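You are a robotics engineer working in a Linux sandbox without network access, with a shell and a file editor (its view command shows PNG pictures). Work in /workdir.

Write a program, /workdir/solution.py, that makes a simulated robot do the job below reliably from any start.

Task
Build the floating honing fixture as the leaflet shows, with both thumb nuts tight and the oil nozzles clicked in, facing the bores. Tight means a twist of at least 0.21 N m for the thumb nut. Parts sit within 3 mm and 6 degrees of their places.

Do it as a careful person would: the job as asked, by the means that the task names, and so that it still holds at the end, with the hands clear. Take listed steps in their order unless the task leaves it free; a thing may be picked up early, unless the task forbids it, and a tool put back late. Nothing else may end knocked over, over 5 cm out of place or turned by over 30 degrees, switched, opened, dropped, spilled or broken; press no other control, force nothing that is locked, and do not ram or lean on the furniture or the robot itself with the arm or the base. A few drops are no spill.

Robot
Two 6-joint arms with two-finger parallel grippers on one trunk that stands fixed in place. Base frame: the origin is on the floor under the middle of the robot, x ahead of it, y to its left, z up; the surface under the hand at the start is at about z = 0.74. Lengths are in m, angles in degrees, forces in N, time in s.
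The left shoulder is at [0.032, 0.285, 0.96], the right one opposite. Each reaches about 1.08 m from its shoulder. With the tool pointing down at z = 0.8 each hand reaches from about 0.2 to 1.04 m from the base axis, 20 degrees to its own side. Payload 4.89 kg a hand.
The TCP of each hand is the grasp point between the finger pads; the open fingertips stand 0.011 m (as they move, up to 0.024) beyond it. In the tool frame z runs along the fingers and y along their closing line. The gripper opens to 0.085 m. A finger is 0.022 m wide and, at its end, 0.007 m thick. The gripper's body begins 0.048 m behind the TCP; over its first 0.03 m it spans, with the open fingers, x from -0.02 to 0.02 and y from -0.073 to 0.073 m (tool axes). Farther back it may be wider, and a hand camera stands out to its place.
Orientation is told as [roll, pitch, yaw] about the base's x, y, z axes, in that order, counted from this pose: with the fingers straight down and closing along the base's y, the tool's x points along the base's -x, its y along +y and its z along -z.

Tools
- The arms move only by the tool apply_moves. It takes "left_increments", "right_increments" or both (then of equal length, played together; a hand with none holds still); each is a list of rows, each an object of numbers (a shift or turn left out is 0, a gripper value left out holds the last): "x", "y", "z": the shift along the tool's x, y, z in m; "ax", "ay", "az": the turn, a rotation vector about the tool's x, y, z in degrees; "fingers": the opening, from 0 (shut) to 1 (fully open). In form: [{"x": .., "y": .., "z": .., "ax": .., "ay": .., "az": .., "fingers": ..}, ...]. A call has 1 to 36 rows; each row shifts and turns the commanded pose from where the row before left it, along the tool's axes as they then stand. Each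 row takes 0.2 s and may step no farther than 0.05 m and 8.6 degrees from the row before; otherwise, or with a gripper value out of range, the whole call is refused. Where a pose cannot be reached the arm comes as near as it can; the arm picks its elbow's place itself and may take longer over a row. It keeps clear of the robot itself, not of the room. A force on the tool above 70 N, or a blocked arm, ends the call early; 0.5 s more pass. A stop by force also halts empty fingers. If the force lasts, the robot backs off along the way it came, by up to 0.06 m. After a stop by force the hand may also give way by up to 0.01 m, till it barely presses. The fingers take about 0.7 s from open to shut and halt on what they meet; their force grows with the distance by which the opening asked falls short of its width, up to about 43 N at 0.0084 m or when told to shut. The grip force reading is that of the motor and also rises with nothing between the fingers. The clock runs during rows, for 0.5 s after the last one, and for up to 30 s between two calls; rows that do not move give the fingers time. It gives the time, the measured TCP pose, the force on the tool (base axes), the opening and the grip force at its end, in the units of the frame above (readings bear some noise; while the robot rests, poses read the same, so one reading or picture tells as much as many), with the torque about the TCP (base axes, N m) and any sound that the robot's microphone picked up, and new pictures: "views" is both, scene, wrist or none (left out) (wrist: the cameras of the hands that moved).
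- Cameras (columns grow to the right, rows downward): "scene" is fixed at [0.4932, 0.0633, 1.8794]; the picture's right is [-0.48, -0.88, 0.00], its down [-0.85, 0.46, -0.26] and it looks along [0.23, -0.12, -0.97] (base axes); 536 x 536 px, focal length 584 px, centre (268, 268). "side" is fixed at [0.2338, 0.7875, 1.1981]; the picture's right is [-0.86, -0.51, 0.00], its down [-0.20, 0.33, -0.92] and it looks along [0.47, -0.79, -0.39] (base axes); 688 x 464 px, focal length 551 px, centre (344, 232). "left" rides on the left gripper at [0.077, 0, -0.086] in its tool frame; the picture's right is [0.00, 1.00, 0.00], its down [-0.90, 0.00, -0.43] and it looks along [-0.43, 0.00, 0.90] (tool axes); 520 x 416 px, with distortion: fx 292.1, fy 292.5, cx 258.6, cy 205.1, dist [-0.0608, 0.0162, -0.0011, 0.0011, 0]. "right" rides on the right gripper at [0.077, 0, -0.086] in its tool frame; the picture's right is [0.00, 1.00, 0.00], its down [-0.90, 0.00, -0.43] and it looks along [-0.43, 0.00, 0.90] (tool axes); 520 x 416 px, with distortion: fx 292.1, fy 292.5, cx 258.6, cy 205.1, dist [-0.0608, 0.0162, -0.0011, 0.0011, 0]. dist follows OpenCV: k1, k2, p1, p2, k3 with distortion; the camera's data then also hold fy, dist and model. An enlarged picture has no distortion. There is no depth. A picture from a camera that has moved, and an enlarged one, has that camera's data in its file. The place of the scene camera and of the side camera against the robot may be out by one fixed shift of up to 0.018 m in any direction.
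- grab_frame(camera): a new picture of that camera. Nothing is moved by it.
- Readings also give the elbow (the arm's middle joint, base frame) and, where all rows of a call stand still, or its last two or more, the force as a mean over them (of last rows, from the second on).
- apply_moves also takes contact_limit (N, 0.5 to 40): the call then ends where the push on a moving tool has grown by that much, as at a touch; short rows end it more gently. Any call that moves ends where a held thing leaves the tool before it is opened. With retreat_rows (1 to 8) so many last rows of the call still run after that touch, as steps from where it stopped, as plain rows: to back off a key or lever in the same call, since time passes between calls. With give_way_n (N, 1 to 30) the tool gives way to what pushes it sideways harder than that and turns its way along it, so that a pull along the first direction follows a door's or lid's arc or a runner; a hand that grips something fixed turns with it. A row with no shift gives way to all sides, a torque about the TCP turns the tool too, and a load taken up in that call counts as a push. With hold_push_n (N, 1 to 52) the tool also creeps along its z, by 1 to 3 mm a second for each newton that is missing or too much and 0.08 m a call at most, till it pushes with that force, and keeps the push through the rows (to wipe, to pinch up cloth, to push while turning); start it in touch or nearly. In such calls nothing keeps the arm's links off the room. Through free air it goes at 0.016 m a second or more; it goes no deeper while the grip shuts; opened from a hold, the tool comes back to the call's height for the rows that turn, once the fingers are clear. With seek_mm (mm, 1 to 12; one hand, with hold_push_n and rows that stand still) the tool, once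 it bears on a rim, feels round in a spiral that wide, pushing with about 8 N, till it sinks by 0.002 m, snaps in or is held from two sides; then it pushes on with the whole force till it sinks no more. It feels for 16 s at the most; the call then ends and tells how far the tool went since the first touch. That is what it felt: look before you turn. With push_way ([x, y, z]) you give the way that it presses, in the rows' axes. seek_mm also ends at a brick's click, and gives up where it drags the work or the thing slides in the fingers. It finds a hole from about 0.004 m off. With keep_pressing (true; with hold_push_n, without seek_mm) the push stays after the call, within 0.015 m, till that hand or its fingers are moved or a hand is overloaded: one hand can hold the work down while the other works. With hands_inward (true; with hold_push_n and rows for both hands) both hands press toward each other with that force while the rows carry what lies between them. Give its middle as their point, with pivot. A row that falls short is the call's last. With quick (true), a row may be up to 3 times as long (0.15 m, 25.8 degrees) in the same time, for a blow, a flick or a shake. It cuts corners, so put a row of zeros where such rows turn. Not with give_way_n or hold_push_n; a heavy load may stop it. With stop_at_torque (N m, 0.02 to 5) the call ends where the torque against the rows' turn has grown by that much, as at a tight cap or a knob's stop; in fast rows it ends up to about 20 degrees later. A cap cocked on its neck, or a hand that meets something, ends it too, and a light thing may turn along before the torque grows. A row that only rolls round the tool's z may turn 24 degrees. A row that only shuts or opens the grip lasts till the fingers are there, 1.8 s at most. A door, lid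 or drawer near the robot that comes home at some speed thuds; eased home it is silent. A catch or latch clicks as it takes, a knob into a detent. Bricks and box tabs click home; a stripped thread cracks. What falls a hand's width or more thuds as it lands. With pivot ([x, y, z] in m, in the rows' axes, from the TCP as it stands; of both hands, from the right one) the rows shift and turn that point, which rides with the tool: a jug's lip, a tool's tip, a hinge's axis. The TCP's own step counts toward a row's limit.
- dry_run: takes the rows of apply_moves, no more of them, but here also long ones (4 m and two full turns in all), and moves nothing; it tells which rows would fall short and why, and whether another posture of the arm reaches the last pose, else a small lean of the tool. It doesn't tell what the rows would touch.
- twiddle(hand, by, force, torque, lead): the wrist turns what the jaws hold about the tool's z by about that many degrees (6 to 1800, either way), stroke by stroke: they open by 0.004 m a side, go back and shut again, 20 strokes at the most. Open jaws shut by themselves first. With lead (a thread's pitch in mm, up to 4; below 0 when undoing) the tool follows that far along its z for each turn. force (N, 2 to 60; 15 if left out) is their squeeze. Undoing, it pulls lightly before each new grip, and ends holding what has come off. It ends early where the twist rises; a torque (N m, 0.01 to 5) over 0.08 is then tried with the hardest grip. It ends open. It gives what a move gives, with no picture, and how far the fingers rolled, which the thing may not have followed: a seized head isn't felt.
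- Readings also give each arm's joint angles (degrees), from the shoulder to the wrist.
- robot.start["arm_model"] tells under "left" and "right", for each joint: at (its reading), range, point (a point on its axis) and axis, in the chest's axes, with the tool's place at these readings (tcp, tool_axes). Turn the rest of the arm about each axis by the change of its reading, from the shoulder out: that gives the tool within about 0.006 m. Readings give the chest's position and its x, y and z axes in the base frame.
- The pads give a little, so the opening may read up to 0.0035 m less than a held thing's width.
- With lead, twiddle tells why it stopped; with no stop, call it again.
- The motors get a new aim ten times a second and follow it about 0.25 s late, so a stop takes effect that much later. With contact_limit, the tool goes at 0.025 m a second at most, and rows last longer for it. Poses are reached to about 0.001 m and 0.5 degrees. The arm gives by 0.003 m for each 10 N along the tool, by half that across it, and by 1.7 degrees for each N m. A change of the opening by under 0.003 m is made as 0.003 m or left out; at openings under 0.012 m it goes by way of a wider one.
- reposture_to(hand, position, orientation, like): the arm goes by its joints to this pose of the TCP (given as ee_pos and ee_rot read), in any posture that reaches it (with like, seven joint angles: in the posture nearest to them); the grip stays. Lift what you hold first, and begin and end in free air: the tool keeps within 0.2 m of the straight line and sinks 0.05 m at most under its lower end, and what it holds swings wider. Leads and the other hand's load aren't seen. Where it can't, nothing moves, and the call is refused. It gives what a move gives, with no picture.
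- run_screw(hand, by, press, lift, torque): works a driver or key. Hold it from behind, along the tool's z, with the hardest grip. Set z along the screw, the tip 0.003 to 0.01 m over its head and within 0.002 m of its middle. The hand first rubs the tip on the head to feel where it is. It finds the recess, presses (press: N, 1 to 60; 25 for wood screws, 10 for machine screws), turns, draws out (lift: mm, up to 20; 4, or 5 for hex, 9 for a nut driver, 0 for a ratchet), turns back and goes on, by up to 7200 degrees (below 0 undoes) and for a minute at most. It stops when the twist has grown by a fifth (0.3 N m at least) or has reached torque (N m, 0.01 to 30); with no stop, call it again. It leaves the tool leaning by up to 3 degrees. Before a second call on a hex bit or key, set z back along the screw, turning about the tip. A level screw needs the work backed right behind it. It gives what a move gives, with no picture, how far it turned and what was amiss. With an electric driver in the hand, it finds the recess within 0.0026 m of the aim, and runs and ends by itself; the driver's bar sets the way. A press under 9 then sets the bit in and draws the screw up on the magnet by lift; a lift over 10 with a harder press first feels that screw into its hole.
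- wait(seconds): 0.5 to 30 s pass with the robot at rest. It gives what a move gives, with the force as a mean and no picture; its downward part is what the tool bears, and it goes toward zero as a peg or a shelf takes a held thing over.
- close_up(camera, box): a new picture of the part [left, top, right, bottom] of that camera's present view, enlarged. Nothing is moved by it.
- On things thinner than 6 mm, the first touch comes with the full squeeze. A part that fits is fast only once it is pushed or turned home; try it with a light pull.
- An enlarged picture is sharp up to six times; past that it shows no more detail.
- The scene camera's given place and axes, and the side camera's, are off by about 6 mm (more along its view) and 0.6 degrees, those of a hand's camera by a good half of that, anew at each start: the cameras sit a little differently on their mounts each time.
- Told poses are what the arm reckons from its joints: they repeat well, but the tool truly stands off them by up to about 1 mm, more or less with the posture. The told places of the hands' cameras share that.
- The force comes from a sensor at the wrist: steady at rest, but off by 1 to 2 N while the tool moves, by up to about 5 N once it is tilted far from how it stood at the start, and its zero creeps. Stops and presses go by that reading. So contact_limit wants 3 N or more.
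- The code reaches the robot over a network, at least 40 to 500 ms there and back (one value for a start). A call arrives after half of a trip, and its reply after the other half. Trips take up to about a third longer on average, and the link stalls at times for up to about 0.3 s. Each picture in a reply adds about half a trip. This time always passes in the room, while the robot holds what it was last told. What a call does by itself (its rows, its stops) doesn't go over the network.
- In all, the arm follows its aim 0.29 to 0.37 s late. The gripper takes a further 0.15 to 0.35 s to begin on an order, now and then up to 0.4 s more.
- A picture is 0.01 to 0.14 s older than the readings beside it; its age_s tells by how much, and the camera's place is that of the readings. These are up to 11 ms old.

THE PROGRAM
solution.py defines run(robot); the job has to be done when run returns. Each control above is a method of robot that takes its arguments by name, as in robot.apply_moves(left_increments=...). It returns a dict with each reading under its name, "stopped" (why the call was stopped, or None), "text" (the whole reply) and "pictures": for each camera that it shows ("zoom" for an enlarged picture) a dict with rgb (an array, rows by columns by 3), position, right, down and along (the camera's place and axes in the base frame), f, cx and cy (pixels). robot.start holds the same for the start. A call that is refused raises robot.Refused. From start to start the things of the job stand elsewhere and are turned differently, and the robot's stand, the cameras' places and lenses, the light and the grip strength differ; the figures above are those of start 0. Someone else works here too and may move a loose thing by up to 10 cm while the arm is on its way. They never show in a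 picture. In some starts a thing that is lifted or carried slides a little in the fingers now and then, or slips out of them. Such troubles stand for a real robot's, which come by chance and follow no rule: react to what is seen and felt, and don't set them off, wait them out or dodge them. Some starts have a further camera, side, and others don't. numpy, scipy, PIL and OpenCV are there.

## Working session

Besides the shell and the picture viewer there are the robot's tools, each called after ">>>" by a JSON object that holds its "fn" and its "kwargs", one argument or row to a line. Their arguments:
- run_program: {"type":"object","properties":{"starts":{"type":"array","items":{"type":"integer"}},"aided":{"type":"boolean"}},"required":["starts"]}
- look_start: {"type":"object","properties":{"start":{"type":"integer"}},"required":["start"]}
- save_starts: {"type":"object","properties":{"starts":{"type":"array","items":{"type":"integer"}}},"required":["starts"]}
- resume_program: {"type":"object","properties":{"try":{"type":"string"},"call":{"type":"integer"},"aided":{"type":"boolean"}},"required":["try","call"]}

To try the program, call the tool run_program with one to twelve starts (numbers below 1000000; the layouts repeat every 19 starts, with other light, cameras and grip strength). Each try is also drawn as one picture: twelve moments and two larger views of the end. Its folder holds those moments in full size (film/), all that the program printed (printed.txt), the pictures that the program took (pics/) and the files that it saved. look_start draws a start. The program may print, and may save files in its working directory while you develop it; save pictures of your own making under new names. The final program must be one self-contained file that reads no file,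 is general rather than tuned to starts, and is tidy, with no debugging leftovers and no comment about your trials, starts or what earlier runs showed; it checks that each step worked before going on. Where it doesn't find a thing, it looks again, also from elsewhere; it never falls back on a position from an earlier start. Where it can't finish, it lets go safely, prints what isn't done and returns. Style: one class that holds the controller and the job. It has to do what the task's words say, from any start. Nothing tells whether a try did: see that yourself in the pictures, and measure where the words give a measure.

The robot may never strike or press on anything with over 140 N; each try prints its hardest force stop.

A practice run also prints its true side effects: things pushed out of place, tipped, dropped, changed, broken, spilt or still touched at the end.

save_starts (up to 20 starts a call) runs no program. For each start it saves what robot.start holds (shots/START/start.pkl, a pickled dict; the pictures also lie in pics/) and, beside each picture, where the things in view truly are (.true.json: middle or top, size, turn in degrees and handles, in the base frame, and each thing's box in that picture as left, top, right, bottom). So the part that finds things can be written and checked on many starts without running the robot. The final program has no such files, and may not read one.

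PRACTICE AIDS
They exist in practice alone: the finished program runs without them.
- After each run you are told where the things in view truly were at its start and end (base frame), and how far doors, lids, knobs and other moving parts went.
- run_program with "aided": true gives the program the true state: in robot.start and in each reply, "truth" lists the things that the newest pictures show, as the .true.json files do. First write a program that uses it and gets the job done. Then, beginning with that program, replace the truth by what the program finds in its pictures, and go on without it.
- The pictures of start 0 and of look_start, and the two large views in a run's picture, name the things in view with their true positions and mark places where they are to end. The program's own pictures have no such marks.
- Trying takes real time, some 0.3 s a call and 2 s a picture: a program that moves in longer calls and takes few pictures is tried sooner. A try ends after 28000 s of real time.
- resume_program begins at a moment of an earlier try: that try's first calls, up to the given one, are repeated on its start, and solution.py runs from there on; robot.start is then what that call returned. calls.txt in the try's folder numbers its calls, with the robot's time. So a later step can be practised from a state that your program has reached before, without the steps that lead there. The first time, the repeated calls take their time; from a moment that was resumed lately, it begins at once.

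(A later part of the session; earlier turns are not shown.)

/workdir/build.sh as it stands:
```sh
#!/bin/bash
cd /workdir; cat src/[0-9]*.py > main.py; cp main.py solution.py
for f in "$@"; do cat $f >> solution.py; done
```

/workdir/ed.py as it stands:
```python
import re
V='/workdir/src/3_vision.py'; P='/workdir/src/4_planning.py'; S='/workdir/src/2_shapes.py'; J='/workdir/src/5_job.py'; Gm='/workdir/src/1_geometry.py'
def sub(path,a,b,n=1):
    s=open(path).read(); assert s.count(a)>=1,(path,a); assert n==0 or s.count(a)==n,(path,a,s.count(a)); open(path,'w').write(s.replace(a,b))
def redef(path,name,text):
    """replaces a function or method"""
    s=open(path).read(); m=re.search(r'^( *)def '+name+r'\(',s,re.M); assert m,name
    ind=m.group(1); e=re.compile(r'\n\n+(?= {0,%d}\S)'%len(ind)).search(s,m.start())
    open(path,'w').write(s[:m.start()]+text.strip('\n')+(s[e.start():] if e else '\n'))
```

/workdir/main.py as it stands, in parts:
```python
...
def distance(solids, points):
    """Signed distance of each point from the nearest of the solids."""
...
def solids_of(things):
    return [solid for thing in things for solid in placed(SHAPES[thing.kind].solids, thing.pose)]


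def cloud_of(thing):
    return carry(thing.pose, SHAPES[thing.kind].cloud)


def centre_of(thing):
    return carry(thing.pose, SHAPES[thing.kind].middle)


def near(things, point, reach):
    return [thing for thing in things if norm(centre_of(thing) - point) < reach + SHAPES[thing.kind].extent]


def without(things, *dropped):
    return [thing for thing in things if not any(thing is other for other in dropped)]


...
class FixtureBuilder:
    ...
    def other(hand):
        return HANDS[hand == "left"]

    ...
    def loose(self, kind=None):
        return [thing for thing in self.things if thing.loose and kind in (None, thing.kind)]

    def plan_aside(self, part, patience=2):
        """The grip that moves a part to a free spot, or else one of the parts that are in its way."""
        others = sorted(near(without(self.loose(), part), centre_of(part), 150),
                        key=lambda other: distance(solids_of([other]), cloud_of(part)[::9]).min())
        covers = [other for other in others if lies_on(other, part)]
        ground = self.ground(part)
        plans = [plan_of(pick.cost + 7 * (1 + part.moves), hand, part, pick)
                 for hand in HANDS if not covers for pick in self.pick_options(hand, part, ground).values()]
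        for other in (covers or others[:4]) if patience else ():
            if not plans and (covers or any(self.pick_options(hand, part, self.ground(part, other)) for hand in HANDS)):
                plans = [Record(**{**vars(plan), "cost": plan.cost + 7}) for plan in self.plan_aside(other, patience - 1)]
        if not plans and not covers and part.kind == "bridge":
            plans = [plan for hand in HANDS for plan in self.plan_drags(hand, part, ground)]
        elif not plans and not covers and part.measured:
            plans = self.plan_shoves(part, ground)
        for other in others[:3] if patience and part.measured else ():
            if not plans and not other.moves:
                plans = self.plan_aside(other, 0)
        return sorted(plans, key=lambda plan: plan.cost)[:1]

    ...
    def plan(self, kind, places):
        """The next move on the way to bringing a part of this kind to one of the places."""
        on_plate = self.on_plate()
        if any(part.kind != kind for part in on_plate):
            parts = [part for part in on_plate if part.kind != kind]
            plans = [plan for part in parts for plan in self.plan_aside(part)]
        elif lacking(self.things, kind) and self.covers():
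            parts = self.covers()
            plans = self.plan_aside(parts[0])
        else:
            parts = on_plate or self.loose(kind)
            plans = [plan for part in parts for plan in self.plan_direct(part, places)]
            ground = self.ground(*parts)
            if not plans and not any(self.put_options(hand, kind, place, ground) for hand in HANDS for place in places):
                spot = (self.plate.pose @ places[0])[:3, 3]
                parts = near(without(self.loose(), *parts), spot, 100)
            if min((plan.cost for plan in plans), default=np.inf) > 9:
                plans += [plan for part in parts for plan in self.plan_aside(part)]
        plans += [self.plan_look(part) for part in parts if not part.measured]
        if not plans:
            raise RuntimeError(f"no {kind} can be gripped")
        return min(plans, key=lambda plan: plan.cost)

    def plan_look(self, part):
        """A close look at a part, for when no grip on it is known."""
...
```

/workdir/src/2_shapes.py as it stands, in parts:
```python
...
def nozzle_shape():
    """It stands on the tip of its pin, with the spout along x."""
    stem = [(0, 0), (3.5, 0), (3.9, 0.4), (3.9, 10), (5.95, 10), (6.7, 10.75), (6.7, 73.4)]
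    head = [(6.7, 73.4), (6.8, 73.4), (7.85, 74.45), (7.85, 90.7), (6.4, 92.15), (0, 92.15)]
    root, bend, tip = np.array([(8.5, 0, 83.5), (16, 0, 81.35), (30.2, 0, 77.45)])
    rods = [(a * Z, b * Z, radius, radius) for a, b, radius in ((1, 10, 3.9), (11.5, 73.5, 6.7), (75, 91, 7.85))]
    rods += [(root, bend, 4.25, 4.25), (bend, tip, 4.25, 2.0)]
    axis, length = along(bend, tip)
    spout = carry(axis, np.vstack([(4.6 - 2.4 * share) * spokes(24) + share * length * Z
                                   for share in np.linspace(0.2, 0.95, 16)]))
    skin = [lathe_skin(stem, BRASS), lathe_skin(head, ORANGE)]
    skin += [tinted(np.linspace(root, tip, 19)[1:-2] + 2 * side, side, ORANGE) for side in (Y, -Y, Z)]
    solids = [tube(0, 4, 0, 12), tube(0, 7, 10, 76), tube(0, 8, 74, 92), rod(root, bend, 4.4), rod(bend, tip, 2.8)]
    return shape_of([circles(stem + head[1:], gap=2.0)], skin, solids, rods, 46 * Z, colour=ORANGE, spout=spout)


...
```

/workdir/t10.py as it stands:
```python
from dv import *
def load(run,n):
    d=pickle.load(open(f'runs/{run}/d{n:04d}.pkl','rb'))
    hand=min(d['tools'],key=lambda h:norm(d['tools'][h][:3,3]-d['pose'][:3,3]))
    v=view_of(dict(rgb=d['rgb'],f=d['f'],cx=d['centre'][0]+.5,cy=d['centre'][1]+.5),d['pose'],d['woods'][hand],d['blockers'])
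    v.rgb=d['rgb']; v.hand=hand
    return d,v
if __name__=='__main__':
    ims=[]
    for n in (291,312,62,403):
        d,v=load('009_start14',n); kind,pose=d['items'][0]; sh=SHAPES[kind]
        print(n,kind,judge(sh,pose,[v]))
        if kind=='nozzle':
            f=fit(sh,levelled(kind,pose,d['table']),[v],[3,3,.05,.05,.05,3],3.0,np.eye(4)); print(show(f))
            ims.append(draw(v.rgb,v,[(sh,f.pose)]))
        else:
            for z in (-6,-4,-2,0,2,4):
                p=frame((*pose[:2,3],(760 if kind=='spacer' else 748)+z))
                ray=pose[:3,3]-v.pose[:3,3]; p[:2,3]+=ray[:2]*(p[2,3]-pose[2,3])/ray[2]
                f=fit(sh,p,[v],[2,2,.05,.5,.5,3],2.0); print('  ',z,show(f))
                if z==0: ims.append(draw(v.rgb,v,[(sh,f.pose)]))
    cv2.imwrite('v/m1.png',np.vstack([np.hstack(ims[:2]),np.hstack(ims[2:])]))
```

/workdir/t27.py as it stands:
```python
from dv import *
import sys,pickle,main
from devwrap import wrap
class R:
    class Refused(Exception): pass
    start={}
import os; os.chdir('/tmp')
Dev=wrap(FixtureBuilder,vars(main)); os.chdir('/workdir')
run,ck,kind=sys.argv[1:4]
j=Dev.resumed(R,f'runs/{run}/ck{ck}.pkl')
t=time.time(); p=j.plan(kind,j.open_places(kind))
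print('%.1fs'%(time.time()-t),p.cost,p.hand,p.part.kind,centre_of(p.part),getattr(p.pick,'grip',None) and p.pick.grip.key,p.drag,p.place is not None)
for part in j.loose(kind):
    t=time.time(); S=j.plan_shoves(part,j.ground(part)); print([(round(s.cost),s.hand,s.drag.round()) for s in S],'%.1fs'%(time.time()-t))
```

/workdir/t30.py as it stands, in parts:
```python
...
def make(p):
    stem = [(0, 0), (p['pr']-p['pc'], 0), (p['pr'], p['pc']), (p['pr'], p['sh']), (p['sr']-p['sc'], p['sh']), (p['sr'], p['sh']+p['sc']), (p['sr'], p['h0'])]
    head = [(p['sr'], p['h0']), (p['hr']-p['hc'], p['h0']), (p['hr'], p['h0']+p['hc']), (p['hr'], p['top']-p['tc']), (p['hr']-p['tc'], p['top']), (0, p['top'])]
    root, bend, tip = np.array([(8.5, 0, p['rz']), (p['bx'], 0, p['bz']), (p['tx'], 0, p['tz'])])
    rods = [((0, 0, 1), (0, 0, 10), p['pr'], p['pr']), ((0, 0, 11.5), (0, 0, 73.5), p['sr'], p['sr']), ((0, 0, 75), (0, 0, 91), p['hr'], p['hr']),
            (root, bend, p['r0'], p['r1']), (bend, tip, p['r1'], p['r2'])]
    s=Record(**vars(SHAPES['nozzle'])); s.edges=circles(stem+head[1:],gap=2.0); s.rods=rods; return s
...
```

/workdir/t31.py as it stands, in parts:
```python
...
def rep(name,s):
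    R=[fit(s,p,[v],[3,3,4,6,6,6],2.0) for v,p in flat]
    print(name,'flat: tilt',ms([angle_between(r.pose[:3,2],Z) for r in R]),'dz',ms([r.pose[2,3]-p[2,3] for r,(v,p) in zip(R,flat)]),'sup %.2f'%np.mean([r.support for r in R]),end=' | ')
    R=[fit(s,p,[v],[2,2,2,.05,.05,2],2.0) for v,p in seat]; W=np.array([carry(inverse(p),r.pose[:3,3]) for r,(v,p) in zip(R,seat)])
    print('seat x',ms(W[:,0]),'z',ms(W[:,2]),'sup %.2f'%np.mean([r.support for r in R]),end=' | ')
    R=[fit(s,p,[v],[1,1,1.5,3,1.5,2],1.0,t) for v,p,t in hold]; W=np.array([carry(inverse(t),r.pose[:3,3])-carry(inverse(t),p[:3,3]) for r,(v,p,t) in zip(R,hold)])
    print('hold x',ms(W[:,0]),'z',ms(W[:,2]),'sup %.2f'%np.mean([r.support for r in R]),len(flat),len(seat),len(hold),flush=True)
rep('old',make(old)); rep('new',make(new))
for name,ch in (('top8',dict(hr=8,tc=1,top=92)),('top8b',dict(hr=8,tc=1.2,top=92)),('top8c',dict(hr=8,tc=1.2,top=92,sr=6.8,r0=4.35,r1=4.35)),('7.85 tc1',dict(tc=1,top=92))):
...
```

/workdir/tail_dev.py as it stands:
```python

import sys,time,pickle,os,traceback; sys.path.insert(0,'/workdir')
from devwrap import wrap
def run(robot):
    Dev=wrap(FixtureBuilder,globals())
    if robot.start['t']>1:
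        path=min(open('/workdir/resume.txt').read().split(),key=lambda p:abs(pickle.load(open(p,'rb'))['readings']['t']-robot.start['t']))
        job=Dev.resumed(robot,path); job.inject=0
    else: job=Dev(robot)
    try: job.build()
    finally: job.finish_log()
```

```bash
cd /workdir; python3 - <<'EOF'
s=open('t31.py').read().split("rep('old'")[0]
s+='''
for name,ch in (('a',dict(hr=8,tc=1.2,top=92,sr=6.9,r0=4.4,r1=4.4,pr=4)),('b',dict(hr=8,tc=1.0,top=92,sr=6.85,r0=4.35,r1=4.35,pr=3.9)),('c',dict(hr=8,tc=1,top=92,sr=7,r0=4.4,r1=4.4,pr=4)),('d',dict(hr=8,tc=1,top=92,sr=6.85,r0=4.35,r1=4.35,pr=3.9,pc=1,sc=1,hc=1,h0=73.5)),('e',dict(hr=8,tc=1,top=92,sr=6.85,r0=4.35,r1=4.35,pr=3.9,pc=.5,sc=.8,hc=1,h0=73.5,rz=83,bz=81.2,tx=30.5,tz=77.6))):
    q=dict(new,**ch); s=make(q); rep(name,s)
'''
open('t31.py','w').write(s)
EOF
time python3 t31.py
```

```text
a flat: tilt 88.1+-0.8 dz -2.4+-1.6 sup 0.87 | seat x -1.5+-1.1 z 0.3+-0.5 sup 0.74 | hold x 0.2+-0.7 z -0.4+-0.7 sup 0.81 27 25 46
b flat: tilt 88.9+-0.5 dz -1.0+-1.2 sup 0.87 | seat x -1.3+-1.1 z 0.4+-0.6 sup 0.73 | hold x 0.5+-0.8 z -0.7+-0.8 sup 0.81 27 25 46
c flat: tilt 87.4+-1.1 dz -3.7+-2.1 sup 0.84 | seat x -1.4+-1.0 z -0.3+-0.5 sup 0.72 | hold x -0.2+-0.6 z 0.3+-0.7 sup 0.80 27 25 46
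d flat: tilt 89.2+-0.4 dz 0.4+-0.9 sup 0.87 | seat x -1.3+-1.1 z 0.5+-0.6 sup 0.73 | hold x 0.6+-0.7 z -0.7+-0.8 sup 0.81 27 25 46
e flat: tilt 88.8+-0.5 dz -1.0+-1.3 sup 0.86 | seat x -1.4+-1.1 z 0.4+-0.5 sup 0.74 | hold x 0.5+-0.7 z -0.7+-0.7 sup 0.81 27 25 46
real	0m41.620s
user	0m40.869s
sys	0m0.756s
```

```bash
cd /workdir; cat > e11.py <<'EOF'
from ed import *
sub(S,'''    stem = [(0, 0), (3.5, 0), (3.9, 0.4), (3.9, 10), (5.95, 10), (6.7, 10.75), (6.7, 73.4)]
    head = [(6.7, 73.4), (6.8, 73.4), (7.85, 74.45), (7.85, 90.7), (6.4, 92.15), (0, 92.15)]
    root, bend, tip = np.array([(8.5, 0, 83.5), (16, 0, 81.35), (30.2, 0, 77.45)])
    rods = [(a * Z, b * Z, radius, radius) for a, b, radius in ((1, 10, 3.9), (11.5, 73.5, 6.7), (75, 91, 7.85))]
    rods += [(root, bend, 4.25, 4.25), (bend, tip, 4.25, 2.0)]
''','''    stem = [(0, 0), (2.9, 0), (3.9, 1), (3.9, 10), (5.85, 10), (6.85, 11), (6.85, 73.5)]
    head = [(6.85, 73.5), (7, 73.5), (8, 74.5), (8, 91), (7, 92), (0, 92)]
    root, bend, tip = np.array([(8.5, 0, 83.5), (16, 0, 81.35), (30.2, 0, 77.45)])
    rods = [(a * Z, b * Z, radius, radius) for a, b, radius in ((1, 10, 3.9), (11.5, 73.5, 6.85), (75, 91, 8))]
    rods += [(root, bend, 4.35, 4.35), (bend, tip, 4.35, 2.0)]
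''')
EOF
python3 e11.py; ./build.sh tail_dev.py; python3 t28.py '0[12]?_*' nozzle | grep -v "tilt [0-9]\.[0-9] "; for k in guide_sleeve float_ring nest bushing spacer bridge thumb_nut; do python3 t28.py '0[12][4-91]_*' $k; done
```

```text
015_start63 527 nozzle dev 24.4 merit 0.53 -> 0.87 low 0.0 -> 0.0 tilt 89.1 -> 101.6 spout up -0.17 -> 0.97
015_start63 541 nozzle dev 23.0 merit 0.70 -> 0.83 low 0.0 -> 0.0 tilt 89.1 -> 89.1 spout up -0.17 -> -0.17
016_start99 527 nozzle dev 3.8 merit 0.83 -> 0.89 low 0.1 -> 0.4 tilt 92.8 -> 95.3 spout up -0.21 -> -0.20
021_start126 110 nozzle dev 8.6 merit 0.76 -> 0.85 low -7.6 -> 0.0 tilt 84.6 -> 89.1 spout up -0.19 -> -0.17
021_start129 47 nozzle dev 2.9 merit 0.80 -> 0.81 low -2.5 -> 0.0 tilt 69.6 -> 70.6 spout up -0.39 -> -0.40
021_start129 399 nozzle dev 10.1 merit 0.76 -> 0.81 low -9.0 -> -0.1 tilt 84.8 -> 89.1 spout up -0.19 -> -0.17
021_start129 403 nozzle dev 7.5 merit 0.79 -> 0.82 low -6.7 -> -0.1 tilt 85.9 -> 89.1 spout up -0.18 -> -0.17
021_start132 488 nozzle dev 23.6 merit 0.29 -> 0.89 low 0.0 -> -0.0 tilt 89.1 -> 90.0 spout up -0.17 -> 0.71
021_start132 494 nozzle dev 8.6 merit 0.77 -> 0.84 low -6.5 -> 0.0 tilt 85.8 -> 90.0 spout up 0.79 -> 0.75
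021_start132 497 nozzle dev 8.5 merit 0.75 -> 0.85 low -5.0 -> 1.2 tilt 86.1 -> 89.7 spout up 0.78 -> 0.75
021_start132 534 nozzle dev 23.7 merit 0.27 -> 0.89 low 0.0 -> -0.0 tilt 89.1 -> 90.0 spout up -0.17 -> 0.72
021_start132 540 nozzle dev 7.5 merit 0.72 -> 0.85 low -5.6 -> 0.0 tilt 86.3 -> 90.0 spout up 0.84 -> 0.75
021_start132 543 nozzle dev 9.1 merit 0.74 -> 0.81 low -6.7 -> 0.0 tilt 84.7 -> 90.0 spout up 0.83 -> 0.75
021_start132 581 nozzle dev 22.9 merit 0.30 -> 0.89 low 0.0 -> -0.0 tilt 89.1 -> 90.0 spout up -0.17 -> 0.72
103
54
014_start59 149 float ring dev 15.7 merit 0.39 -> 0.82 low 0.0 -> 0.5 tilt 2.3 -> 20.2 spout up -0.04 -> -0.12
014_start59 162 float ring dev 15.7 merit 0.38 -> 0.81 low 0.0 -> 0.3 tilt 3.2 -> 20.2 spout up -0.05 -> -0.11
016_start103 173 float ring dev 1.5 merit 0.84 -> 0.86 low 2.6 -> 1.8 tilt 27.0 -> 29.2 spout up 0.41 -> -0.41
61
65
016_start95 261 bushing dev 1.6 merit 0.73 -> 0.73 low 2.1 -> 1.6 tilt 18.8 -> 19.4 spout up 0.30 -> 0.32
016_start95 263 bushing dev 2.3 merit 0.84 -> 0.86 low -0.1 -> 0.0 tilt 31.4 -> 34.4 spout up 0.52 -> 0.56
40
43
46
46
```

```bash
cd /workdir; cat > e12.py <<'EOF'
from ed import *
sub(J,'''        if not plans:
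            raise RuntimeError(f"no {kind} can be gripped")
''','''        if not plans:
            for part in self.loose():
                part.measured = False
            raise RuntimeError(f"no {kind} can be gripped")
''')
sub(J,'''        others = sorted(near(without(self.loose(), part), centre_of(part), 150),
                        key=lambda other: distance(solids_of([other]), cloud_of(part)[::9]).min())
''','''        others = sorted(near(without(self.loose(), part), centre_of(part), 150), key=lambda other: gap_between(other, part))
''')
sub(J,'''            if not plans and not other.moves:
''','''            if not plans and not other.moves and gap_between(other, part) < 45:
''')
sub(P,'''def without(''','''def gap_between(thing, other):
    return distance(solids_of([thing]), cloud_of(other)[::9]).min()


def without(''')
EOF
python3 e12.py; ./build.sh tail_dev.py; python3 t27.py 021_start126 105 "float ring"; python3 t17.py 0 2>&1 | tail -8
```

```text
1.1s 14.80603949508696 right nozzle [732.9  42.6 747.6] ('stem', 0, 38, 0, 0) None False
[] 0.2s
102 7s 4 lack {} low [] PH []
112 7s 4 lack {} low [] PH []
97 8s 4 lack {'float ring': 1} low [] PH []
120 8s 4 lack {'float ring': 1} low [] PH []
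124 8s 4 lack {'float ring': 1} low [] PH []
126 7s 4 lack {} low [] PH []
129 15s 4 lack {} low [('spacer', 0.55)] PH []
132 8s 4 lack {'float ring': 1} low [] PH []
```

>>> {"fn": "run_program", "kwargs": {
  "starts": [126,138,147,133,134,136,137,140,141,144,150,135]
}}

```text
start 126: the program ran to its end; ended at 1455 s after 539 calls; force stops 0; side effects: none; picture: runs/022_start126/film.png
truly, at the start (base frame, m): bronze guide sleeve middle [0.802, 0.421, 0.749], turned 131.0 degrees; brass float ring middle [0.733, 0.115, 0.748], turned 130.0 degrees; black nest middle [0.641, 0.098, 0.749], turned 45.0 degrees; raw bushing middle [0.908, -0.074, 0.75], turned 76.0 degrees; spacer sleeve middle [0.74, -0.202, 0.761], turned 73.0 degrees; bronze guide sleeve middle [0.822, 0.29, 0.749], turned -135.0 degrees; brass float ring middle [0.922, 0.047, 0.748], turned 122.0 degrees; black nest middle [0.697, 0.377, 0.749], turned 155.0 degrees; raw bushing middle [0.627, -0.047, 0.75], turned 108.0 degrees; spacer sleeve middle [0.884, -0.295, 0.761], turned -91.0 degrees; blue clamp bridge middle [0.987, 0.426, 0.756], turned -156.0 degrees; thumb nut middle [1.055, -0.237, 0.75], turned 96.0 degrees; oil nozzle middle [0.722, 0.044, 0.745], turned 172.0 degrees; thumb nut middle [0.734, -0.088, 0.75], turned -136.0 degrees; oil nozzle middle [0.989, -0.042, 0.745], turned 121.0 degrees
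truly, at the end (base frame, m): 
Mishap: the left hand has missed the guide sleeve.
Mishap: the guide sleeve has slipped out of the left hand.
Mishap: the nozzle has slipped out of the right hand.
The fixture is built.

start 138: the program ran to its end; ended at 1200 s after 441 calls; force stops 0; side effects: none; picture: runs/022_start138/film.png
truly, at the start (base frame, m): bronze guide sleeve middle [0.858, 0.244, 0.749], turned -154.0 degrees; brass float ring middle [0.801, 0.539, 0.748], turned -33.0 degrees; black nest middle [0.945, 0.161, 0.749], turned 91.0 degrees; raw bushing middle [0.947, -0.314, 0.75], turned -25.0 degrees; spacer sleeve middle [0.611, -0.024, 0.761], turned -70.0 degrees; bronze guide sleeve middle [0.917, 0.028, 0.749], turned -16.0 degrees; brass float ring middle [1.116, 0.383, 0.748], turned -117.0 degrees; black nest middle [0.616, 0.324, 0.749], turned 44.0 degrees; raw bushing middle [0.716, 0.163, 0.75], turned 65.0 degrees; spacer sleeve middle [0.814, -0.237, 0.761], turned -127.0 degrees; blue clamp bridge middle [0.933, 0.391, 0.757], turned 30.0 degrees; thumb nut middle [0.878, -0.07, 0.75], turned -94.0 degrees; oil nozzle middle [0.641, 0.132, 0.745], turned 24.0 degrees; thumb nut middle [0.834, -0.319, 0.75], turned -68.0 degrees; oil nozzle middle [0.824, -0.381, 0.745], turned 112.0 degrees
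truly, at the end (base frame, m): bronze guide sleeve middle [0.81, 0.137, 0.757], turned -154.0 degrees; brass float ring middle [0.81, 0.137, 0.768], turned -90.0 degrees; black nest middle [0.81, 0.062, 0.781], turned 0.0 degrees; raw bushing middle [0.81, 0.063, 0.792], turned -25.0 degrees; spacer sleeve middle [0.811, 0.192, 0.781], turned -85.0 degrees; bronze guide sleeve middle [0.81, 0.063, 0.757], turned -46.0 degrees; brass float ring middle [0.81, 0.063, 0.768], turned 90.0 degrees; black nest middle [0.81, 0.136, 0.781], turned 0.0 degrees; raw bushing middle [0.81, 0.137, 0.792], turned 66.0 degrees; spacer sleeve middle [0.81, 0.009, 0.781], turned -126.0 degrees; blue clamp bridge middle [0.81, 0.1, 0.809], turned 90.0 degrees; thumb nut middle [0.81, 0.192, 0.825], turned -101.0 degrees; oil nozzle middle [0.849, 0.063, 0.796], turned -90.0 degrees; thumb nut middle [0.81, 0.008, 0.825], turned -76.0 degrees; oil nozzle middle [0.849, 0.137, 0.796], turned -90.0 degrees
The fixture is built.

start 147: the program ran to its end; ended at 374 s after 227 calls; force stops 0; side effects: none; picture: runs/022_start147/film.png
truly, at the start (base frame, m): bronze guide sleeve middle [0.687, 0.477, 0.749], turned -61.0 degrees; brass float ring middle [0.662, 0.331, 0.748], turned 34.0 degrees; black nest middle [0.691, 0.124, 0.749], turned 81.0 degrees; raw bushing middle [0.981, 0.035, 0.75], turned -166.0 degrees; spacer sleeve middle [0.876, -0.222, 0.761], turned -153.0 degrees; bronze guide sleeve middle [0.907, 0.058, 0.749], turned -68.0 degrees; brass float ring middle [0.922, 0.13, 0.748], turned 169.0 degrees; black nest middle [1.015, 0.225, 0.749], turned 177.0 degrees; raw bushing middle [0.715, 0.008, 0.75], turned 66.0 degrees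; spacer sleeve middle [0.82, -0.164, 0.761], turned -159.0 degrees; blue clamp bridge middle [0.914, 0.411, 0.746], turned -13.0 degrees; thumb nut middle [0.986, -0.11, 0.75], turned -121.0 degrees; oil nozzle middle [0.711, -0.087, 0.745], turned 156.0 degrees; thumb nut middle [0.697, -0.249, 0.75], turned 152.0 degrees; oil nozzle middle [0.947, -0.447, 0.745], turned -100.0 degrees
truly, at the end (base frame, m): bronze guide sleeve middle [0.81, 0.037, 0.757], turned -16.0 degrees; brass float ring middle [0.662, 0.331, 0.748], turned 34.0 degrees; black nest middle [0.691, 0.124, 0.749], turned 81.0 degrees; raw bushing middle [0.981, 0.035, 0.75], turned -166.0 degrees; spacer sleeve middle [0.876, -0.222, 0.761], turned -153.0 degrees; bronze guide sleeve middle [0.81, -0.037, 0.757], turned -98.0 degrees; brass float ring middle [0.81, 0.037, 0.768], turned 90.0 degrees; black nest middle [1.015, 0.225, 0.749], turned 177.0 degrees; raw bushing middle [0.715, 0.008, 0.75], turned 66.0 degrees; spacer sleeve middle [0.82, -0.164, 0.761], turned -159.0 degrees; blue clamp bridge middle [0.914, 0.411, 0.746], turned -13.0 degrees; thumb nut middle [0.986, -0.11, 0.75], turned -121.0 degrees; oil nozzle middle [0.711, -0.087, 0.745], turned 156.0 degrees; thumb nut middle [0.697, -0.249, 0.75], turned 152.0 degrees; oil nozzle middle [0.947, -0.447, 0.745], turned -100.0 degrees
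Mishap: no float ring can be gripped.
Mishap: no float ring can be gripped.
Mishap: no float ring can be gripped.
Mishap: no float ring can be gripped.
Mishap: no float ring can be gripped.
Mishap: no float ring can be gripped.
Mishap: no float ring can be gripped.
Mishap: no float ring can be gripped.
Mishap: no float ring can be gripped.
Mishap: no float ring can be gripped.
Not fitted: 1 x float ring, 2 x nest, 2 x bushing, 2 x spacer, 1 x bridge, 2 x thumb nut, 2 x nozzle

start 133: the program crashed; ended at 1184 s after 447 calls; force stops 0; side effects: none; picture: runs/022_start133/film.png
truly, at the start (base frame, m): bronze guide sleeve middle [0.854, 0.096, 0.749], turned -132.0 degrees; brass float ring middle [0.663, 0.122, 0.748], turned -61.0 degrees; black nest middle [0.627, 0.392, 0.749], turned -46.0 degrees; raw bushing middle [0.69, -0.112, 0.75], turned 105.0 degrees; spacer sleeve middle [0.624, -0.235, 0.761], turned 49.0 degrees; bronze guide sleeve middle [1.057, 0.229, 0.749], turned 77.0 degrees; brass float ring middle [0.868, 0.217, 0.748], turned -90.0 degrees; black nest middle [0.949, -0.03, 0.749], turned -132.0 degrees; raw bushing middle [0.913, -0.116, 0.75], turned -87.0 degrees; spacer sleeve middle [0.659, -0.417, 0.761], turned -121.0 degrees; blue clamp bridge middle [0.894, 0.302, 0.756], turned 176.0 degrees; thumb nut middle [0.844, -0.212, 0.75], turned -140.0 degrees; oil nozzle middle [0.704, -0.305, 0.745], turned 70.0 degrees; thumb nut middle [0.878, -0.361, 0.75], turned 1.0 degrees; oil nozzle middle [0.958, -0.202, 0.745], turned 71.0 degrees
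truly, at the end (base frame, m): bronze guide sleeve middle [0.81, -0.013, 0.757], turned -131.0 degrees; brass float ring middle [0.81, -0.087, 0.768], turned -90.0 degrees; black nest middle [0.81, -0.013, 0.781], turned 0.0 degrees; raw bushing middle [0.81, -0.087, 0.792], turned 105.0 degrees; spacer sleeve middle [0.81, 0.042, 0.781], turned 49.0 degrees; bronze guide sleeve middle [0.81, -0.087, 0.757], turned 47.0 degrees; brass float ring middle [0.81, -0.013, 0.768], turned -90.0 degrees; black nest middle [0.809, -0.087, 0.781], turned 180.0 degrees; raw bushing middle [0.81, -0.013, 0.792], turned -87.0 degrees; spacer sleeve middle [0.81, -0.143, 0.781], turned -151.0 degrees; blue clamp bridge middle [0.809, -0.05, 0.809], turned 90.0 degrees; thumb nut middle [0.81, 0.042, 0.825], turned -136.0 degrees; oil nozzle middle [0.848, -0.013, 0.796], turned -90.0 degrees; thumb nut middle [0.81, -0.142, 0.825], turned -6.0 degrees; oil nozzle middle [0.848, -0.085, 0.796], turned -98.0 degrees; leaflet middle [1.131, -0.112, 0.873], turned -86.0 degrees
Traceback (most recent call last):
  File "solution.py", line 2058, in run
    try: job.build()
         ~~~~~~~~~^^
  File "solution.py", line 2040, in build
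    going = self.persist(self.fit_part, kind, survey=True)
  File "solution.py", line 2029, in persist
    action(*arguments)
    ~~~~~~^^^^^^^^^^^^
  File "/workdir/devwrap.py", line 99, in fit_part
    try: return Base.fit_part(s,step)
                ~~~~~~~~~~~~~^^^^^^^^
  File "solution.py", line 2003, in fit_part
    self.turn_back(hand, part, put, turn)
    ~~~~~~~~~~~~~~^^^^^^^^^^^^^^^^^^^^^^^
  File "solution.py", line 1952, in turn_back
    self.grasp(hand, part, Record(**{**vars(put), "tool": turned_about(put.tool, turn * Z, part.pose[:3, 3])}))
    ~~~~~~~~~~^^^^^^^^^^^^^^^^^^^^^^^^^^^^^^^^^^^^^^^^^^^^^^^^^^^^^^^^^^^^^^^^^^^^^^^^^^^^^^^^^^^^^^^^^^^^^^^^^
  File "/workdir/devwrap.py", line 70, in grasp
    s.log('GRASP',hand,part.kind,pick.grip.key,'cost %.1f'%pick.cost,'open',pick.opening); Base.grasp(s,hand,part,pick)
                                 ^^^^^^^^^^^^^
AttributeError: 'types.SimpleNamespace' object has no attribute 'key'

start 134: the program ran to its end; ended at 1110 s after 430 calls; force stops 0; side effects: none; picture: runs/022_start134/film.png
truly, at the start (base frame, m): bronze guide sleeve middle [0.701, 0.05, 0.749], turned 12.0 degrees; brass float ring middle [0.647, 0.158, 0.748], turned 60.0 degrees; black nest middle [0.693, 0.359, 0.749], turned -175.0 degrees; raw bushing middle [0.942, -0.102, 0.75], turned -26.0 degrees; spacer sleeve middle [1.006, -0.157, 0.761], turned 155.0 degrees; bronze guide sleeve middle [0.709, -0.033, 0.749], turned -77.0 degrees; brass float ring middle [0.901, 0.145, 0.748], turned -96.0 degrees; black nest middle [0.841, 0.374, 0.749], turned -101.0 degrees; raw bushing middle [0.788, -0.201, 0.75], turned -177.0 degrees; spacer sleeve middle [0.818, -0.491, 0.761], turned 164.0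 degrees; blue clamp bridge middle [0.954, 0.345, 0.756], turned -73.0 degrees; thumb nut middle [0.637, -0.301, 0.75], turned 119.0 degrees; oil nozzle middle [0.84, -0.28, 0.745], turned 77.0 degrees; thumb nut middle [0.742, -0.446, 0.75], turned 70.0 degrees; oil nozzle middle [0.921, 0.003, 0.745], turned 116.0 degrees
truly, at the end (base frame, m): bronze guide sleeve middle [0.81, -0.087, 0.757], turned 41.0 degrees; brass float ring middle [0.81, -0.087, 0.768], turned 90.0 degrees; black nest middle [0.81, -0.087, 0.781], turned 180.0 degrees; raw bushing middle [0.81, -0.013, 0.792], turned -26.0 degrees; spacer sleeve middle [0.811, 0.042, 0.781], turned -174.0 degrees; bronze guide sleeve middle [0.81, -0.013, 0.757], turned -31.0 degrees; brass float ring middle [0.81, -0.014, 0.768], turned -90.0 degrees; black nest middle [0.81, -0.014, 0.781], turned 0.0 degrees; raw bushing middle [0.81, -0.087, 0.792], turned -176.0 degrees; spacer sleeve middle [0.81, -0.142, 0.781], turned 134.0 degrees; blue clamp bridge middle [0.81, -0.05, 0.809], turned -90.0 degrees; thumb nut middle [0.81, 0.042, 0.825], turned 111.0 degrees; oil nozzle middle [0.849, -0.014, 0.796], turned -90.0 degrees; thumb nut middle [0.81, -0.142, 0.825], turned 62.0 degrees; oil nozzle middle [0.848, -0.087, 0.796], turned -90.0 degrees
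The fixture is built.

start 136: the program ran to its end; ended at 778 s after 461 calls; force stops 0; side effects: none; picture: runs/022_start136/film.png
truly, at the start (base frame, m): bronze guide sleeve middle [0.663, 0.139, 0.749], turned -151.0 degrees; brass float ring middle [0.866, 0.466, 0.748], turned -125.0 degrees; black nest middle [0.567, 0.173, 0.749], turned -160.0 degrees; raw bushing middle [1.02, -0.225, 0.75], turned -78.0 degrees; spacer sleeve middle [0.762, -0.294, 0.761], turned -109.0 degrees; bronze guide sleeve middle [0.724, 0.457, 0.749], turned 134.0 degrees; brass float ring middle [0.741, 0.267, 0.748], turned 36.0 degrees; black nest middle [1.102, 0.371, 0.749], turned 149.0 degrees; raw bushing middle [0.824, -0.055, 0.75], turned 146.0 degrees; spacer sleeve middle [0.715, -0.039, 0.761], turned -159.0 degrees; blue clamp bridge middle [0.954, 0.041, 0.746], turned 88.0 degrees; thumb nut middle [0.74, 0.054, 0.75], turned -113.0 degrees; oil nozzle middle [0.829, -0.187, 0.745], turned 101.0 degrees; thumb nut middle [0.632, -0.014, 0.75], turned -104.0 degrees; oil nozzle middle [0.652, -0.2, 0.745], turned -111.0 degrees
truly, at the end (base frame, m): bronze guide sleeve middle [0.81, 0.063, 0.757], turned 164.0 degrees; brass float ring middle [0.81, 0.137, 0.768], turned -90.0 degrees; black nest middle [0.81, 0.137, 0.781], turned 180.0 degrees; raw bushing middle [0.81, 0.063, 0.792], turned -79.0 degrees; spacer sleeve middle [0.809, 0.008, 0.781], turned -63.0 degrees; bronze guide sleeve middle [0.81, 0.137, 0.757], turned 180.0 degrees; brass float ring middle [0.81, 0.063, 0.768], turned 90.0 degrees; black nest middle [0.809, 0.063, 0.781], turned 0.0 degrees; raw bushing middle [0.81, 0.136, 0.792], turned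 146.0 degrees; spacer sleeve middle [0.81, 0.191, 0.781], turned -173.0 degrees; blue clamp bridge middle [0.914, 0.153, 0.746], turned 88.0 degrees; thumb nut middle [0.74, 0.054, 0.75], turned -113.0 degrees; oil nozzle middle [0.829, -0.187, 0.745], turned 101.0 degrees; thumb nut middle [0.632, -0.014, 0.75], turned -104.0 degrees; oil nozzle middle [0.652, -0.2, 0.745], turned -111.0 degrees
Mishap: no bridge can be gripped.
Mishap: no bridge can be gripped.
Mishap: no bridge can be gripped.
Mishap: no bridge can be gripped.
Mishap: no bridge can be gripped.
Mishap: no bridge can be gripped.
Mishap: no bridge can be gripped.
Mishap: no bridge can be gripped.
Mishap: no bridge can be gripped.
Mishap: no bridge can be gripped.
Not fitted: 1 x bridge, 2 x thumb nut, 2 x nozzle

start 137: the program ran to its end; ended at 1366 s after 557 calls; force stops 0; side effects: none; picture: runs/022_start137/film.png
truly, at the start (base frame, m): bronze guide sleeve middle [0.563, 0.272, 0.749], turned -30.0 degrees; brass float ring middle [0.734, 0.21, 0.748], turned 147.0 degrees; black nest middle [0.92, 0.215, 0.749], turned -79.0 degrees; raw bushing middle [0.64, 0.097, 0.75], turned 168.0 degrees; spacer sleeve middle [0.782, -0.209, 0.761], turned -29.0 degrees; bronze guide sleeve middle [0.905, 0.129, 0.749], turned 8.0 degrees; brass float ring middle [1.049, 0.34, 0.748], turned -100.0 degrees; black nest middle [0.76, 0.382, 0.749], turned 3.0 degrees; raw bushing middle [0.967, 0.06, 0.75], turned 159.0 degrees; spacer sleeve middle [0.668, -0.292, 0.761], turned 8.0 degrees; blue clamp bridge middle [0.867, 0.35, 0.746], turned 87.0 degrees; thumb nut middle [0.72, 0.045, 0.75], turned -167.0 degrees; oil nozzle middle [0.848, 0.146, 0.765], turned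 118.0 degrees; thumb nut middle [0.77, -0.294, 0.75], turned 95.0 degrees; oil nozzle middle [0.975, -0.244, 0.749], turned -20.0 degrees
truly, at the end (base frame, m): bronze guide sleeve middle [0.81, 0.137, 0.757], turned -90.0 degrees; brass float ring middle [0.81, 0.137, 0.768], turned 90.0 degrees; black nest middle [0.81, 0.063, 0.781], turned 0.0 degrees; raw bushing middle [0.81, 0.137, 0.792], turned 169.0 degrees; spacer sleeve middle [0.81, 0.192, 0.781], turned -32.0 degrees; bronze guide sleeve middle [0.81, 0.063, 0.757], turned -37.0 degrees; brass float ring middle [0.81, 0.063, 0.768], turned -90.0 degrees; black nest middle [0.81, 0.137, 0.781], turned 0.0 degrees; raw bushing middle [0.81, 0.064, 0.792], turned 159.0 degrees; spacer sleeve middle [0.81, 0.009, 0.781], turned 9.0 degrees; blue clamp bridge middle [0.81, 0.099, 0.809], turned 90.0 degrees; thumb nut middle [0.81, 0.192, 0.825], turned -170.0 degrees; oil nozzle middle [0.848, 0.137, 0.796], turned -91.0 degrees; thumb nut middle [0.81, 0.008, 0.825], turned 90.0 degrees; oil nozzle middle [0.848, 0.063, 0.796], turned -91.0 degrees
Mishap: the left hand has missed the float ring.
Mishap: the float ring has slipped out of the left hand.
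Mishap: the nozzle has slipped out of the right hand.
Mishap: the left hand did not get through: stopped in row 8 (left hand): the force on the tool changed by as much as was asked; the commanded pose now lies on the row's line, as far along as the tool got.
The fixture is built.

start 140: the program ran to its end; ended at 1139 s after 465 calls; force stops 0; side effects: none; picture: runs/022_start140/film.png
truly, at the start (base frame, m): bronze guide sleeve middle [0.847, 0.282, 0.749], turned -95.0 degrees; brass float ring middle [0.624, 0.174, 0.748], turned 67.0 degrees; black nest middle [0.628, 0.312, 0.749], turned -109.0 degrees; raw bushing middle [0.909, 0.121, 0.75], turned -55.0 degrees; spacer sleeve middle [0.95, 0.012, 0.761], turned -176.0 degrees; bronze guide sleeve middle [0.783, 0.551, 0.749], turned -178.0 degrees; brass float ring middle [0.738, 0.377, 0.748], turned 59.0 degrees; black nest middle [0.901, 0.513, 0.749], turned 78.0 degrees; raw bushing middle [0.719, 0.029, 0.75], turned 100.0 degrees; spacer sleeve middle [1.023, 0.094, 0.761], turned -136.0 degrees; blue clamp bridge middle [0.923, 0.401, 0.757], turned 13.0 degrees; thumb nut middle [0.8, -0.137, 0.75], turned -136.0 degrees; oil nozzle middle [0.752, -0.327, 0.745], turned -141.0 degrees; thumb nut middle [0.892, -0.156, 0.75], turned 37.0 degrees; oil nozzle middle [1.013, -0.305, 0.745], turned -125.0 degrees
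truly, at the end (base frame, m): bronze guide sleeve middle [0.81, 0.137, 0.757], turned -155.0 degrees; brass float ring middle [0.81, 0.137, 0.768], turned 90.0 degrees; black nest middle [0.81, 0.137, 0.781], turned 180.0 degrees; raw bushing middle [0.81, 0.064, 0.792], turned -54.0 degrees; spacer sleeve middle [0.81, 0.192, 0.781], turned -177.0 degrees; bronze guide sleeve middle [0.81, 0.063, 0.757], turned -133.0 degrees; brass float ring middle [0.81, 0.063, 0.768], turned 90.0 degrees; black nest middle [0.81, 0.063, 0.781], turned 180.0 degrees; raw bushing middle [0.81, 0.137, 0.792], turned 95.0 degrees; spacer sleeve middle [0.81, 0.008, 0.781], turned 164.0 degrees; blue clamp bridge middle [0.81, 0.1, 0.809], turned 90.0 degrees; thumb nut middle [0.81, 0.008, 0.825], turned -141.0 degrees; oil nozzle middle [0.849, 0.137, 0.797], turned -90.0 degrees; thumb nut middle [0.81, 0.192, 0.825], turned 33.0 degrees; oil nozzle middle [0.849, 0.063, 0.796], turned -90.0 degrees
Mishap: the bushing is not where it was seen.
The fixture is built.

start 141: the program crashed; ended at 828 s after 401 calls; force stops 0; side effects: none; picture: runs/022_start141/film.png
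truly, at the start (base frame, m): bronze guide sleeve middle [0.738, -0.131, 0.749], turned 171.0 degrees; brass float ring middle [0.73, 0.158, 0.748], turned 97.0 degrees; black nest middle [0.686, 0.02, 0.749], turned -107.0 degrees; raw bushing middle [0.918, 0.05, 0.75], turned -170.0 degrees; spacer sleeve middle [0.858, -0.156, 0.761], turned 25.0 degrees; bronze guide sleeve middle [0.927, 0.126, 0.749], turned 126.0 degrees; brass float ring middle [0.784, 0.458, 0.748], turned -29.0 degrees; black nest middle [0.94, 0.421, 0.749], turned -120.0 degrees; raw bushing middle [1.035, -0.302, 0.75], turned 144.0 degrees; spacer sleeve middle [0.728, -0.457, 0.761], turned -141.0 degrees; blue clamp bridge middle [0.756, 0.275, 0.746], turned 28.0 degrees; thumb nut middle [0.759, -0.348, 0.75], turned -157.0 degrees; oil nozzle middle [0.625, -0.158, 0.745], turned 36.0 degrees; thumb nut middle [0.757, -0.266, 0.75], turned 91.0 degrees; oil nozzle middle [0.852, -0.321, 0.745], turned 106.0 degrees
truly, at the end (base frame, m): bronze guide sleeve middle [0.81, -0.037, 0.757], turned -144.0 degrees; brass float ring middle [0.81, 0.037, 0.768], turned 90.0 degrees; black nest middle [0.81, 0.037, 0.781], turned 0.0 degrees; raw bushing middle [0.918, 0.05, 0.75], turned -170.0 degrees; spacer sleeve middle [0.858, -0.156, 0.761], turned 25.0 degrees; bronze guide sleeve middle [0.81, 0.037, 0.757], turned 112.0 degrees; brass float ring middle [0.81, -0.037, 0.768], turned -89.0 degrees; black nest middle [0.81, -0.037, 0.785], turned 113.0 degrees; raw bushing middle [1.035, -0.302, 0.75], turned 144.0 degrees; spacer sleeve middle [0.728, -0.457, 0.761], turned -141.0 degrees; blue clamp bridge middle [0.756, 0.275, 0.746], turned 28.0 degrees; thumb nut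 middle [0.759, -0.348, 0.75], turned -157.0 degrees; oil nozzle middle [0.625, -0.158, 0.745], turned 36.0 degrees; thumb nut middle [0.757, -0.266, 0.75], turned 91.0 degrees; oil nozzle middle [0.852, -0.321, 0.745], turned 106.0 degrees
"<frozen runpy>", line 88, in _run_code
  File "solution.py", line 2058, in run
    try: job.build()
         ~~~~~~~~~^^
  File "solution.py", line 2040, in build
    going = self.persist(self.fit_part, kind, survey=True)
  File "solution.py", line 2029, in persist
    action(*arguments)
    ~~~~~~^^^^^^^^^^^^
  File "/workdir/devwrap.py", line 99, in fit_part
    try: return Base.fit_part(s,step)
                ~~~~~~~~~~~~~^^^^^^^^
  File "solution.py", line 1988, in fit_part
    hand, place = self.fetch(kind, self.open_places(kind))
                  ~~~~~~~~~~^^^^^^^^^^^^^^^^^^^^^^^^^^^^^^
  File "solution.py", line 1858, in fetch
    self.inspect(hand, part)
    ~~~~~~~~~~~~^^^^^^^^^^^^
  File "/workdir/devwrap.py", line 53, in inspect
    try: return Base.inspect(s,hand,part,*a,**k)
                ~~~~~~~~~~~~^^^^^^^^^^^^^^^^^^^^
  File "solution.py", line 1566, in inspect
    part.pose = settled(part.kind, best, view, floor, props)
                ~~~~~~~^^^^^^^^^^^^^^^^^^^^^^^^^^^^^^^^^^^^^
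  File "solution.py", line 1253, in settled
    found = side_up(kind, found, view, floor)
  File "solution.py", line 1227, in side_up
    pose = turned_to_match(kind, fit(shape, pose, [view], [2, 2, 3, 3, 3, 1], 2.0).pose, view)
  File "solution.py", line 1209, in turned_to_match
    return fit(shape, turn_to_marks(shape, pose, view), [view], [1, 1, 0.5, 1, 1, 3], 0.6).pose
                      ~~~~~~~~~~~~~^^^^^^^^^^^^^^^^^^^
  File "solution.py", line 678, in turn_to_marks
    trust = edge_offsets(view, points, tangents, width)[2]
            ~~~~~~~~~~~~^^^^^^^^^^^^^^^^^^^^^^^^^^^^^^^
  File "solution.py", line 554, in edge_offsets
    tone = sum(cv2.remap(view.tone, taps + k * sideways, None, cv2.INTER_LINEAR, borderMode=cv2.BORDER_REPLICATE)
           ~~~^^^^^^^^^^^^^^^^^^^^^^^^^^^^^^^^^^^^^^^^^^^^^^^^^^^^^^^^^^^^^^^^^^^^^^^^^^^^^^^^^^^^^^^^^^^^^^^^^^^
               for k in (-1.5, 0, 1.5)) / 3
               ^^^^^^^^^^^^^^^^^^^^^^^^
  File "solution.py", line 554, in <genexpr>
    tone = sum(cv2.remap(view.tone, taps + k * sideways, None, cv2.INTER_LINEAR, borderMode=cv2.BORDER_REPLICATE)
               ~~~~~~~~~^^^^^^^^^^^^^^^^^^^^^^^^^^^^^^^^^^^^^^^^^^^^^^^^^^^^^^^^^^^^^^^^^^^^^^^^^^^^^^^^^^^^^^^^^
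cv2.error: OpenCV(4.12.0) /io/opencv/modules/imgproc/src/imgwarp.cpp:1703: error: (-215:Assertion failed) !_map1.empty() in function 'remap'

start 144: the program ran to its end; ended at 1388 s after 456 calls; force stops 0; side effects: none; picture: runs/022_start144/film.png
truly, at the start (base frame, m): bronze guide sleeve middle [0.842, 0.305, 0.749], turned -71.0 degrees; brass float ring middle [0.815, 0.227, 0.748], turned 8.0 degrees; black nest middle [0.714, 0.38, 0.749], turned 94.0 degrees; raw bushing middle [0.69, -0.042, 0.75], turned -124.0 degrees; spacer sleeve middle [0.74, -0.36, 0.761], turned 50.0 degrees; bronze guide sleeve middle [0.908, 0.121, 0.749], turned -2.0 degrees; brass float ring middle [0.62, 0.115, 0.748], turned 180.0 degrees; black nest middle [0.87, 0.44, 0.749], turned 144.0 degrees; raw bushing middle [0.631, -0.367, 0.75], turned 65.0 degrees; spacer sleeve middle [1.007, -0.153, 0.761], turned -177.0 degrees; blue clamp bridge middle [0.654, 0.135, 0.756], turned -8.0 degrees; thumb nut middle [0.995, -0.089, 0.75], turned -148.0 degrees; oil nozzle middle [0.799, -0.241, 0.745], turned -43.0 degrees; thumb nut middle [0.887, -0.466, 0.75], turned 46.0 degrees; oil nozzle middle [0.911, -0.103, 0.745], turned -4.0 degrees
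truly, at the end (base frame, m): bronze guide sleeve middle [0.81, 0.037, 0.757], turned -131.0 degrees; brass float ring middle [0.81, 0.037, 0.768], turned 90.0 degrees; black nest middle [0.81, 0.037, 0.781], turned -180.0 degrees; raw bushing middle [0.81, -0.037, 0.792], turned -124.0 degrees; spacer sleeve middle [0.81, -0.092, 0.781], turned 95.0 degrees; bronze guide sleeve middle [0.81, -0.037, 0.757], turned -47.0 degrees; brass float ring middle [0.81, -0.037, 0.768], turned 90.0 degrees; black nest middle [0.81, -0.037, 0.781], turned -180.0 degrees; raw bushing middle [0.809, 0.037, 0.792], turned 65.0 degrees; spacer sleeve middle [0.81, 0.092, 0.781], turned -159.0 degrees; blue clamp bridge middle [0.81, 0.001, 0.809], turned 90.0 degrees; thumb nut middle [0.81, 0.092, 0.825], turned -117.0 degrees; oil nozzle middle [0.848, 0.037, 0.796], turned -90.0 degrees; thumb nut middle [0.81, -0.092, 0.825], turned 50.0 degrees; oil nozzle middle [0.849, -0.037, 0.796], turned -90.0 degrees
The fixture is built.

start 150: the program ran to its end; ended at 1485 s after 576 calls; force stops 0; side effects: none; picture: runs/022_start150/film.png
truly, at the start (base frame, m): bronze guide sleeve middle [0.945, 0.295, 0.749], turned 86.0 degrees; brass float ring middle [0.864, 0.073, 0.748], turned 80.0 degrees; black nest middle [0.865, 0.369, 0.749], turned 58.0 degrees; raw bushing middle [0.753, -0.015, 0.75], turned -7.0 degrees; spacer sleeve middle [0.845, -0.36, 0.761], turned 84.0 degrees; bronze guide sleeve middle [1.058, 0.339, 0.749], turned 123.0 degrees; brass float ring middle [0.701, 0.079, 0.748], turned -145.0 degrees; black nest middle [0.92, 0.167, 0.749], turned 120.0 degrees; raw bushing middle [0.973, -0.104, 0.75], turned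 -88.0 degrees; spacer sleeve middle [0.931, -0.518, 0.761], turned 128.0 degrees; blue clamp bridge middle [1.102, 0.216, 0.746], turned -61.0 degrees; thumb nut middle [0.762, -0.267, 0.75], turned 143.0 degrees; oil nozzle middle [0.663, -0.305, 0.745], turned 10.0 degrees; thumb nut middle [0.861, -0.445, 0.75], turned 109.0 degrees; oil nozzle middle [0.695, -0.096, 0.745], turned 130.0 degrees
truly, at the end (base frame, m): bronze guide sleeve middle [0.86, -0.137, 0.757], turned 59.0 degrees; brass float ring middle [0.86, -0.064, 0.768], turned 90.0 degrees; black nest middle [0.86, -0.137, 0.781], turned 0.0 degrees; raw bushing middle [0.86, -0.137, 0.792], turned -8.0 degrees; spacer sleeve middle [0.86, -0.193, 0.781], turned 128.0 degrees; bronze guide sleeve middle [0.86, -0.063, 0.757], turned 72.0 degrees; brass float ring middle [0.86, -0.137, 0.768], turned -90.0 degrees; black nest middle [0.86, -0.064, 0.781], turned -180.0 degrees; raw bushing middle [0.86, -0.063, 0.792], turned -85.0 degrees; spacer sleeve middle [0.861, -0.008, 0.781], turned 145.0 degrees; blue clamp bridge middle [0.86, -0.1, 0.809], turned -90.0 degrees; thumb nut middle [0.86, -0.192, 0.825], turned 141.0 degrees; oil nozzle middle [0.898, -0.063, 0.796], turned -90.0 degrees; thumb nut middle [0.86, -0.008, 0.825], turned 98.0 degrees; oil nozzle middle [0.9, -0.137, 0.796], turned -90.0 degrees
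Mishap: the guide sleeve has slipped out of the right hand.
Mishap: the right hand has missed the guide sleeve.
Mishap: the guide sleeve has slipped out of the right hand.
The fixture is built.

start 135: the program ran to its end; ended at 1231 s after 469 calls; force stops 0; side effects: none; picture: runs/022_start135/film.png
truly, at the start (base frame, m): bronze guide sleeve middle [0.946, 0.173, 0.749], turned 140.0 degrees; brass float ring middle [0.808, 0.476, 0.748], turned 29.0 degrees; black nest middle [0.54, 0.326, 0.749], turned 102.0 degrees; raw bushing middle [0.706, 0.188, 0.75], turned 115.0 degrees; spacer sleeve middle [0.743, 0.034, 0.761], turned 145.0 degrees; bronze guide sleeve middle [0.7, 0.093, 0.749], turned 156.0 degrees; brass float ring middle [1.068, 0.369, 0.748], turned -21.0 degrees; black nest middle [0.859, 0.404, 0.749], turned 105.0 degrees; raw bushing middle [0.884, 0.292, 0.75], turned -168.0 degrees; spacer sleeve middle [0.918, -0.343, 0.761], turned -114.0 degrees; blue clamp bridge middle [0.77, 0.405, 0.755], turned -106.0 degrees; thumb nut middle [0.719, -0.261, 0.75], turned 19.0 degrees; oil nozzle middle [0.754, -0.132, 0.745], turned 146.0 degrees; thumb nut middle [0.848, -0.134, 0.75], turned -166.0 degrees; oil nozzle middle [0.639, -0.2, 0.745], turned -83.0 degrees
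truly, at the end (base frame, m): bronze guide sleeve middle [0.81, 0.063, 0.757], turned 125.0 degrees; brass float ring middle [0.81, 0.137, 0.768], turned -90.0 degrees; black nest middle [0.81, 0.137, 0.781], turned -180.0 degrees; raw bushing middle [0.81, 0.137, 0.792], turned 115.0 degrees; spacer sleeve middle [0.809, 0.192, 0.781], turned 118.0 degrees; bronze guide sleeve middle [0.81, 0.137, 0.757], turned 111.0 degrees; brass float ring middle [0.81, 0.063, 0.768], turned -90.0 degrees; black nest middle [0.81, 0.063, 0.781], turned 180.0 degrees; raw bushing middle [0.81, 0.063, 0.792], turned -168.0 degrees; spacer sleeve middle [0.81, 0.009, 0.781], turned -114.0 degrees; blue clamp bridge middle [0.81, 0.1, 0.809], turned -90.0 degrees; thumb nut middle [0.81, 0.008, 0.825], turned 10.0 degrees; oil nozzle middle [0.849, 0.137, 0.796], turned -90.0 degrees; thumb nut middle [0.81, 0.192, 0.825], turned -176.0 degrees; oil nozzle middle [0.849, 0.063, 0.796], turned -91.0 degrees
The fixture is built.
```

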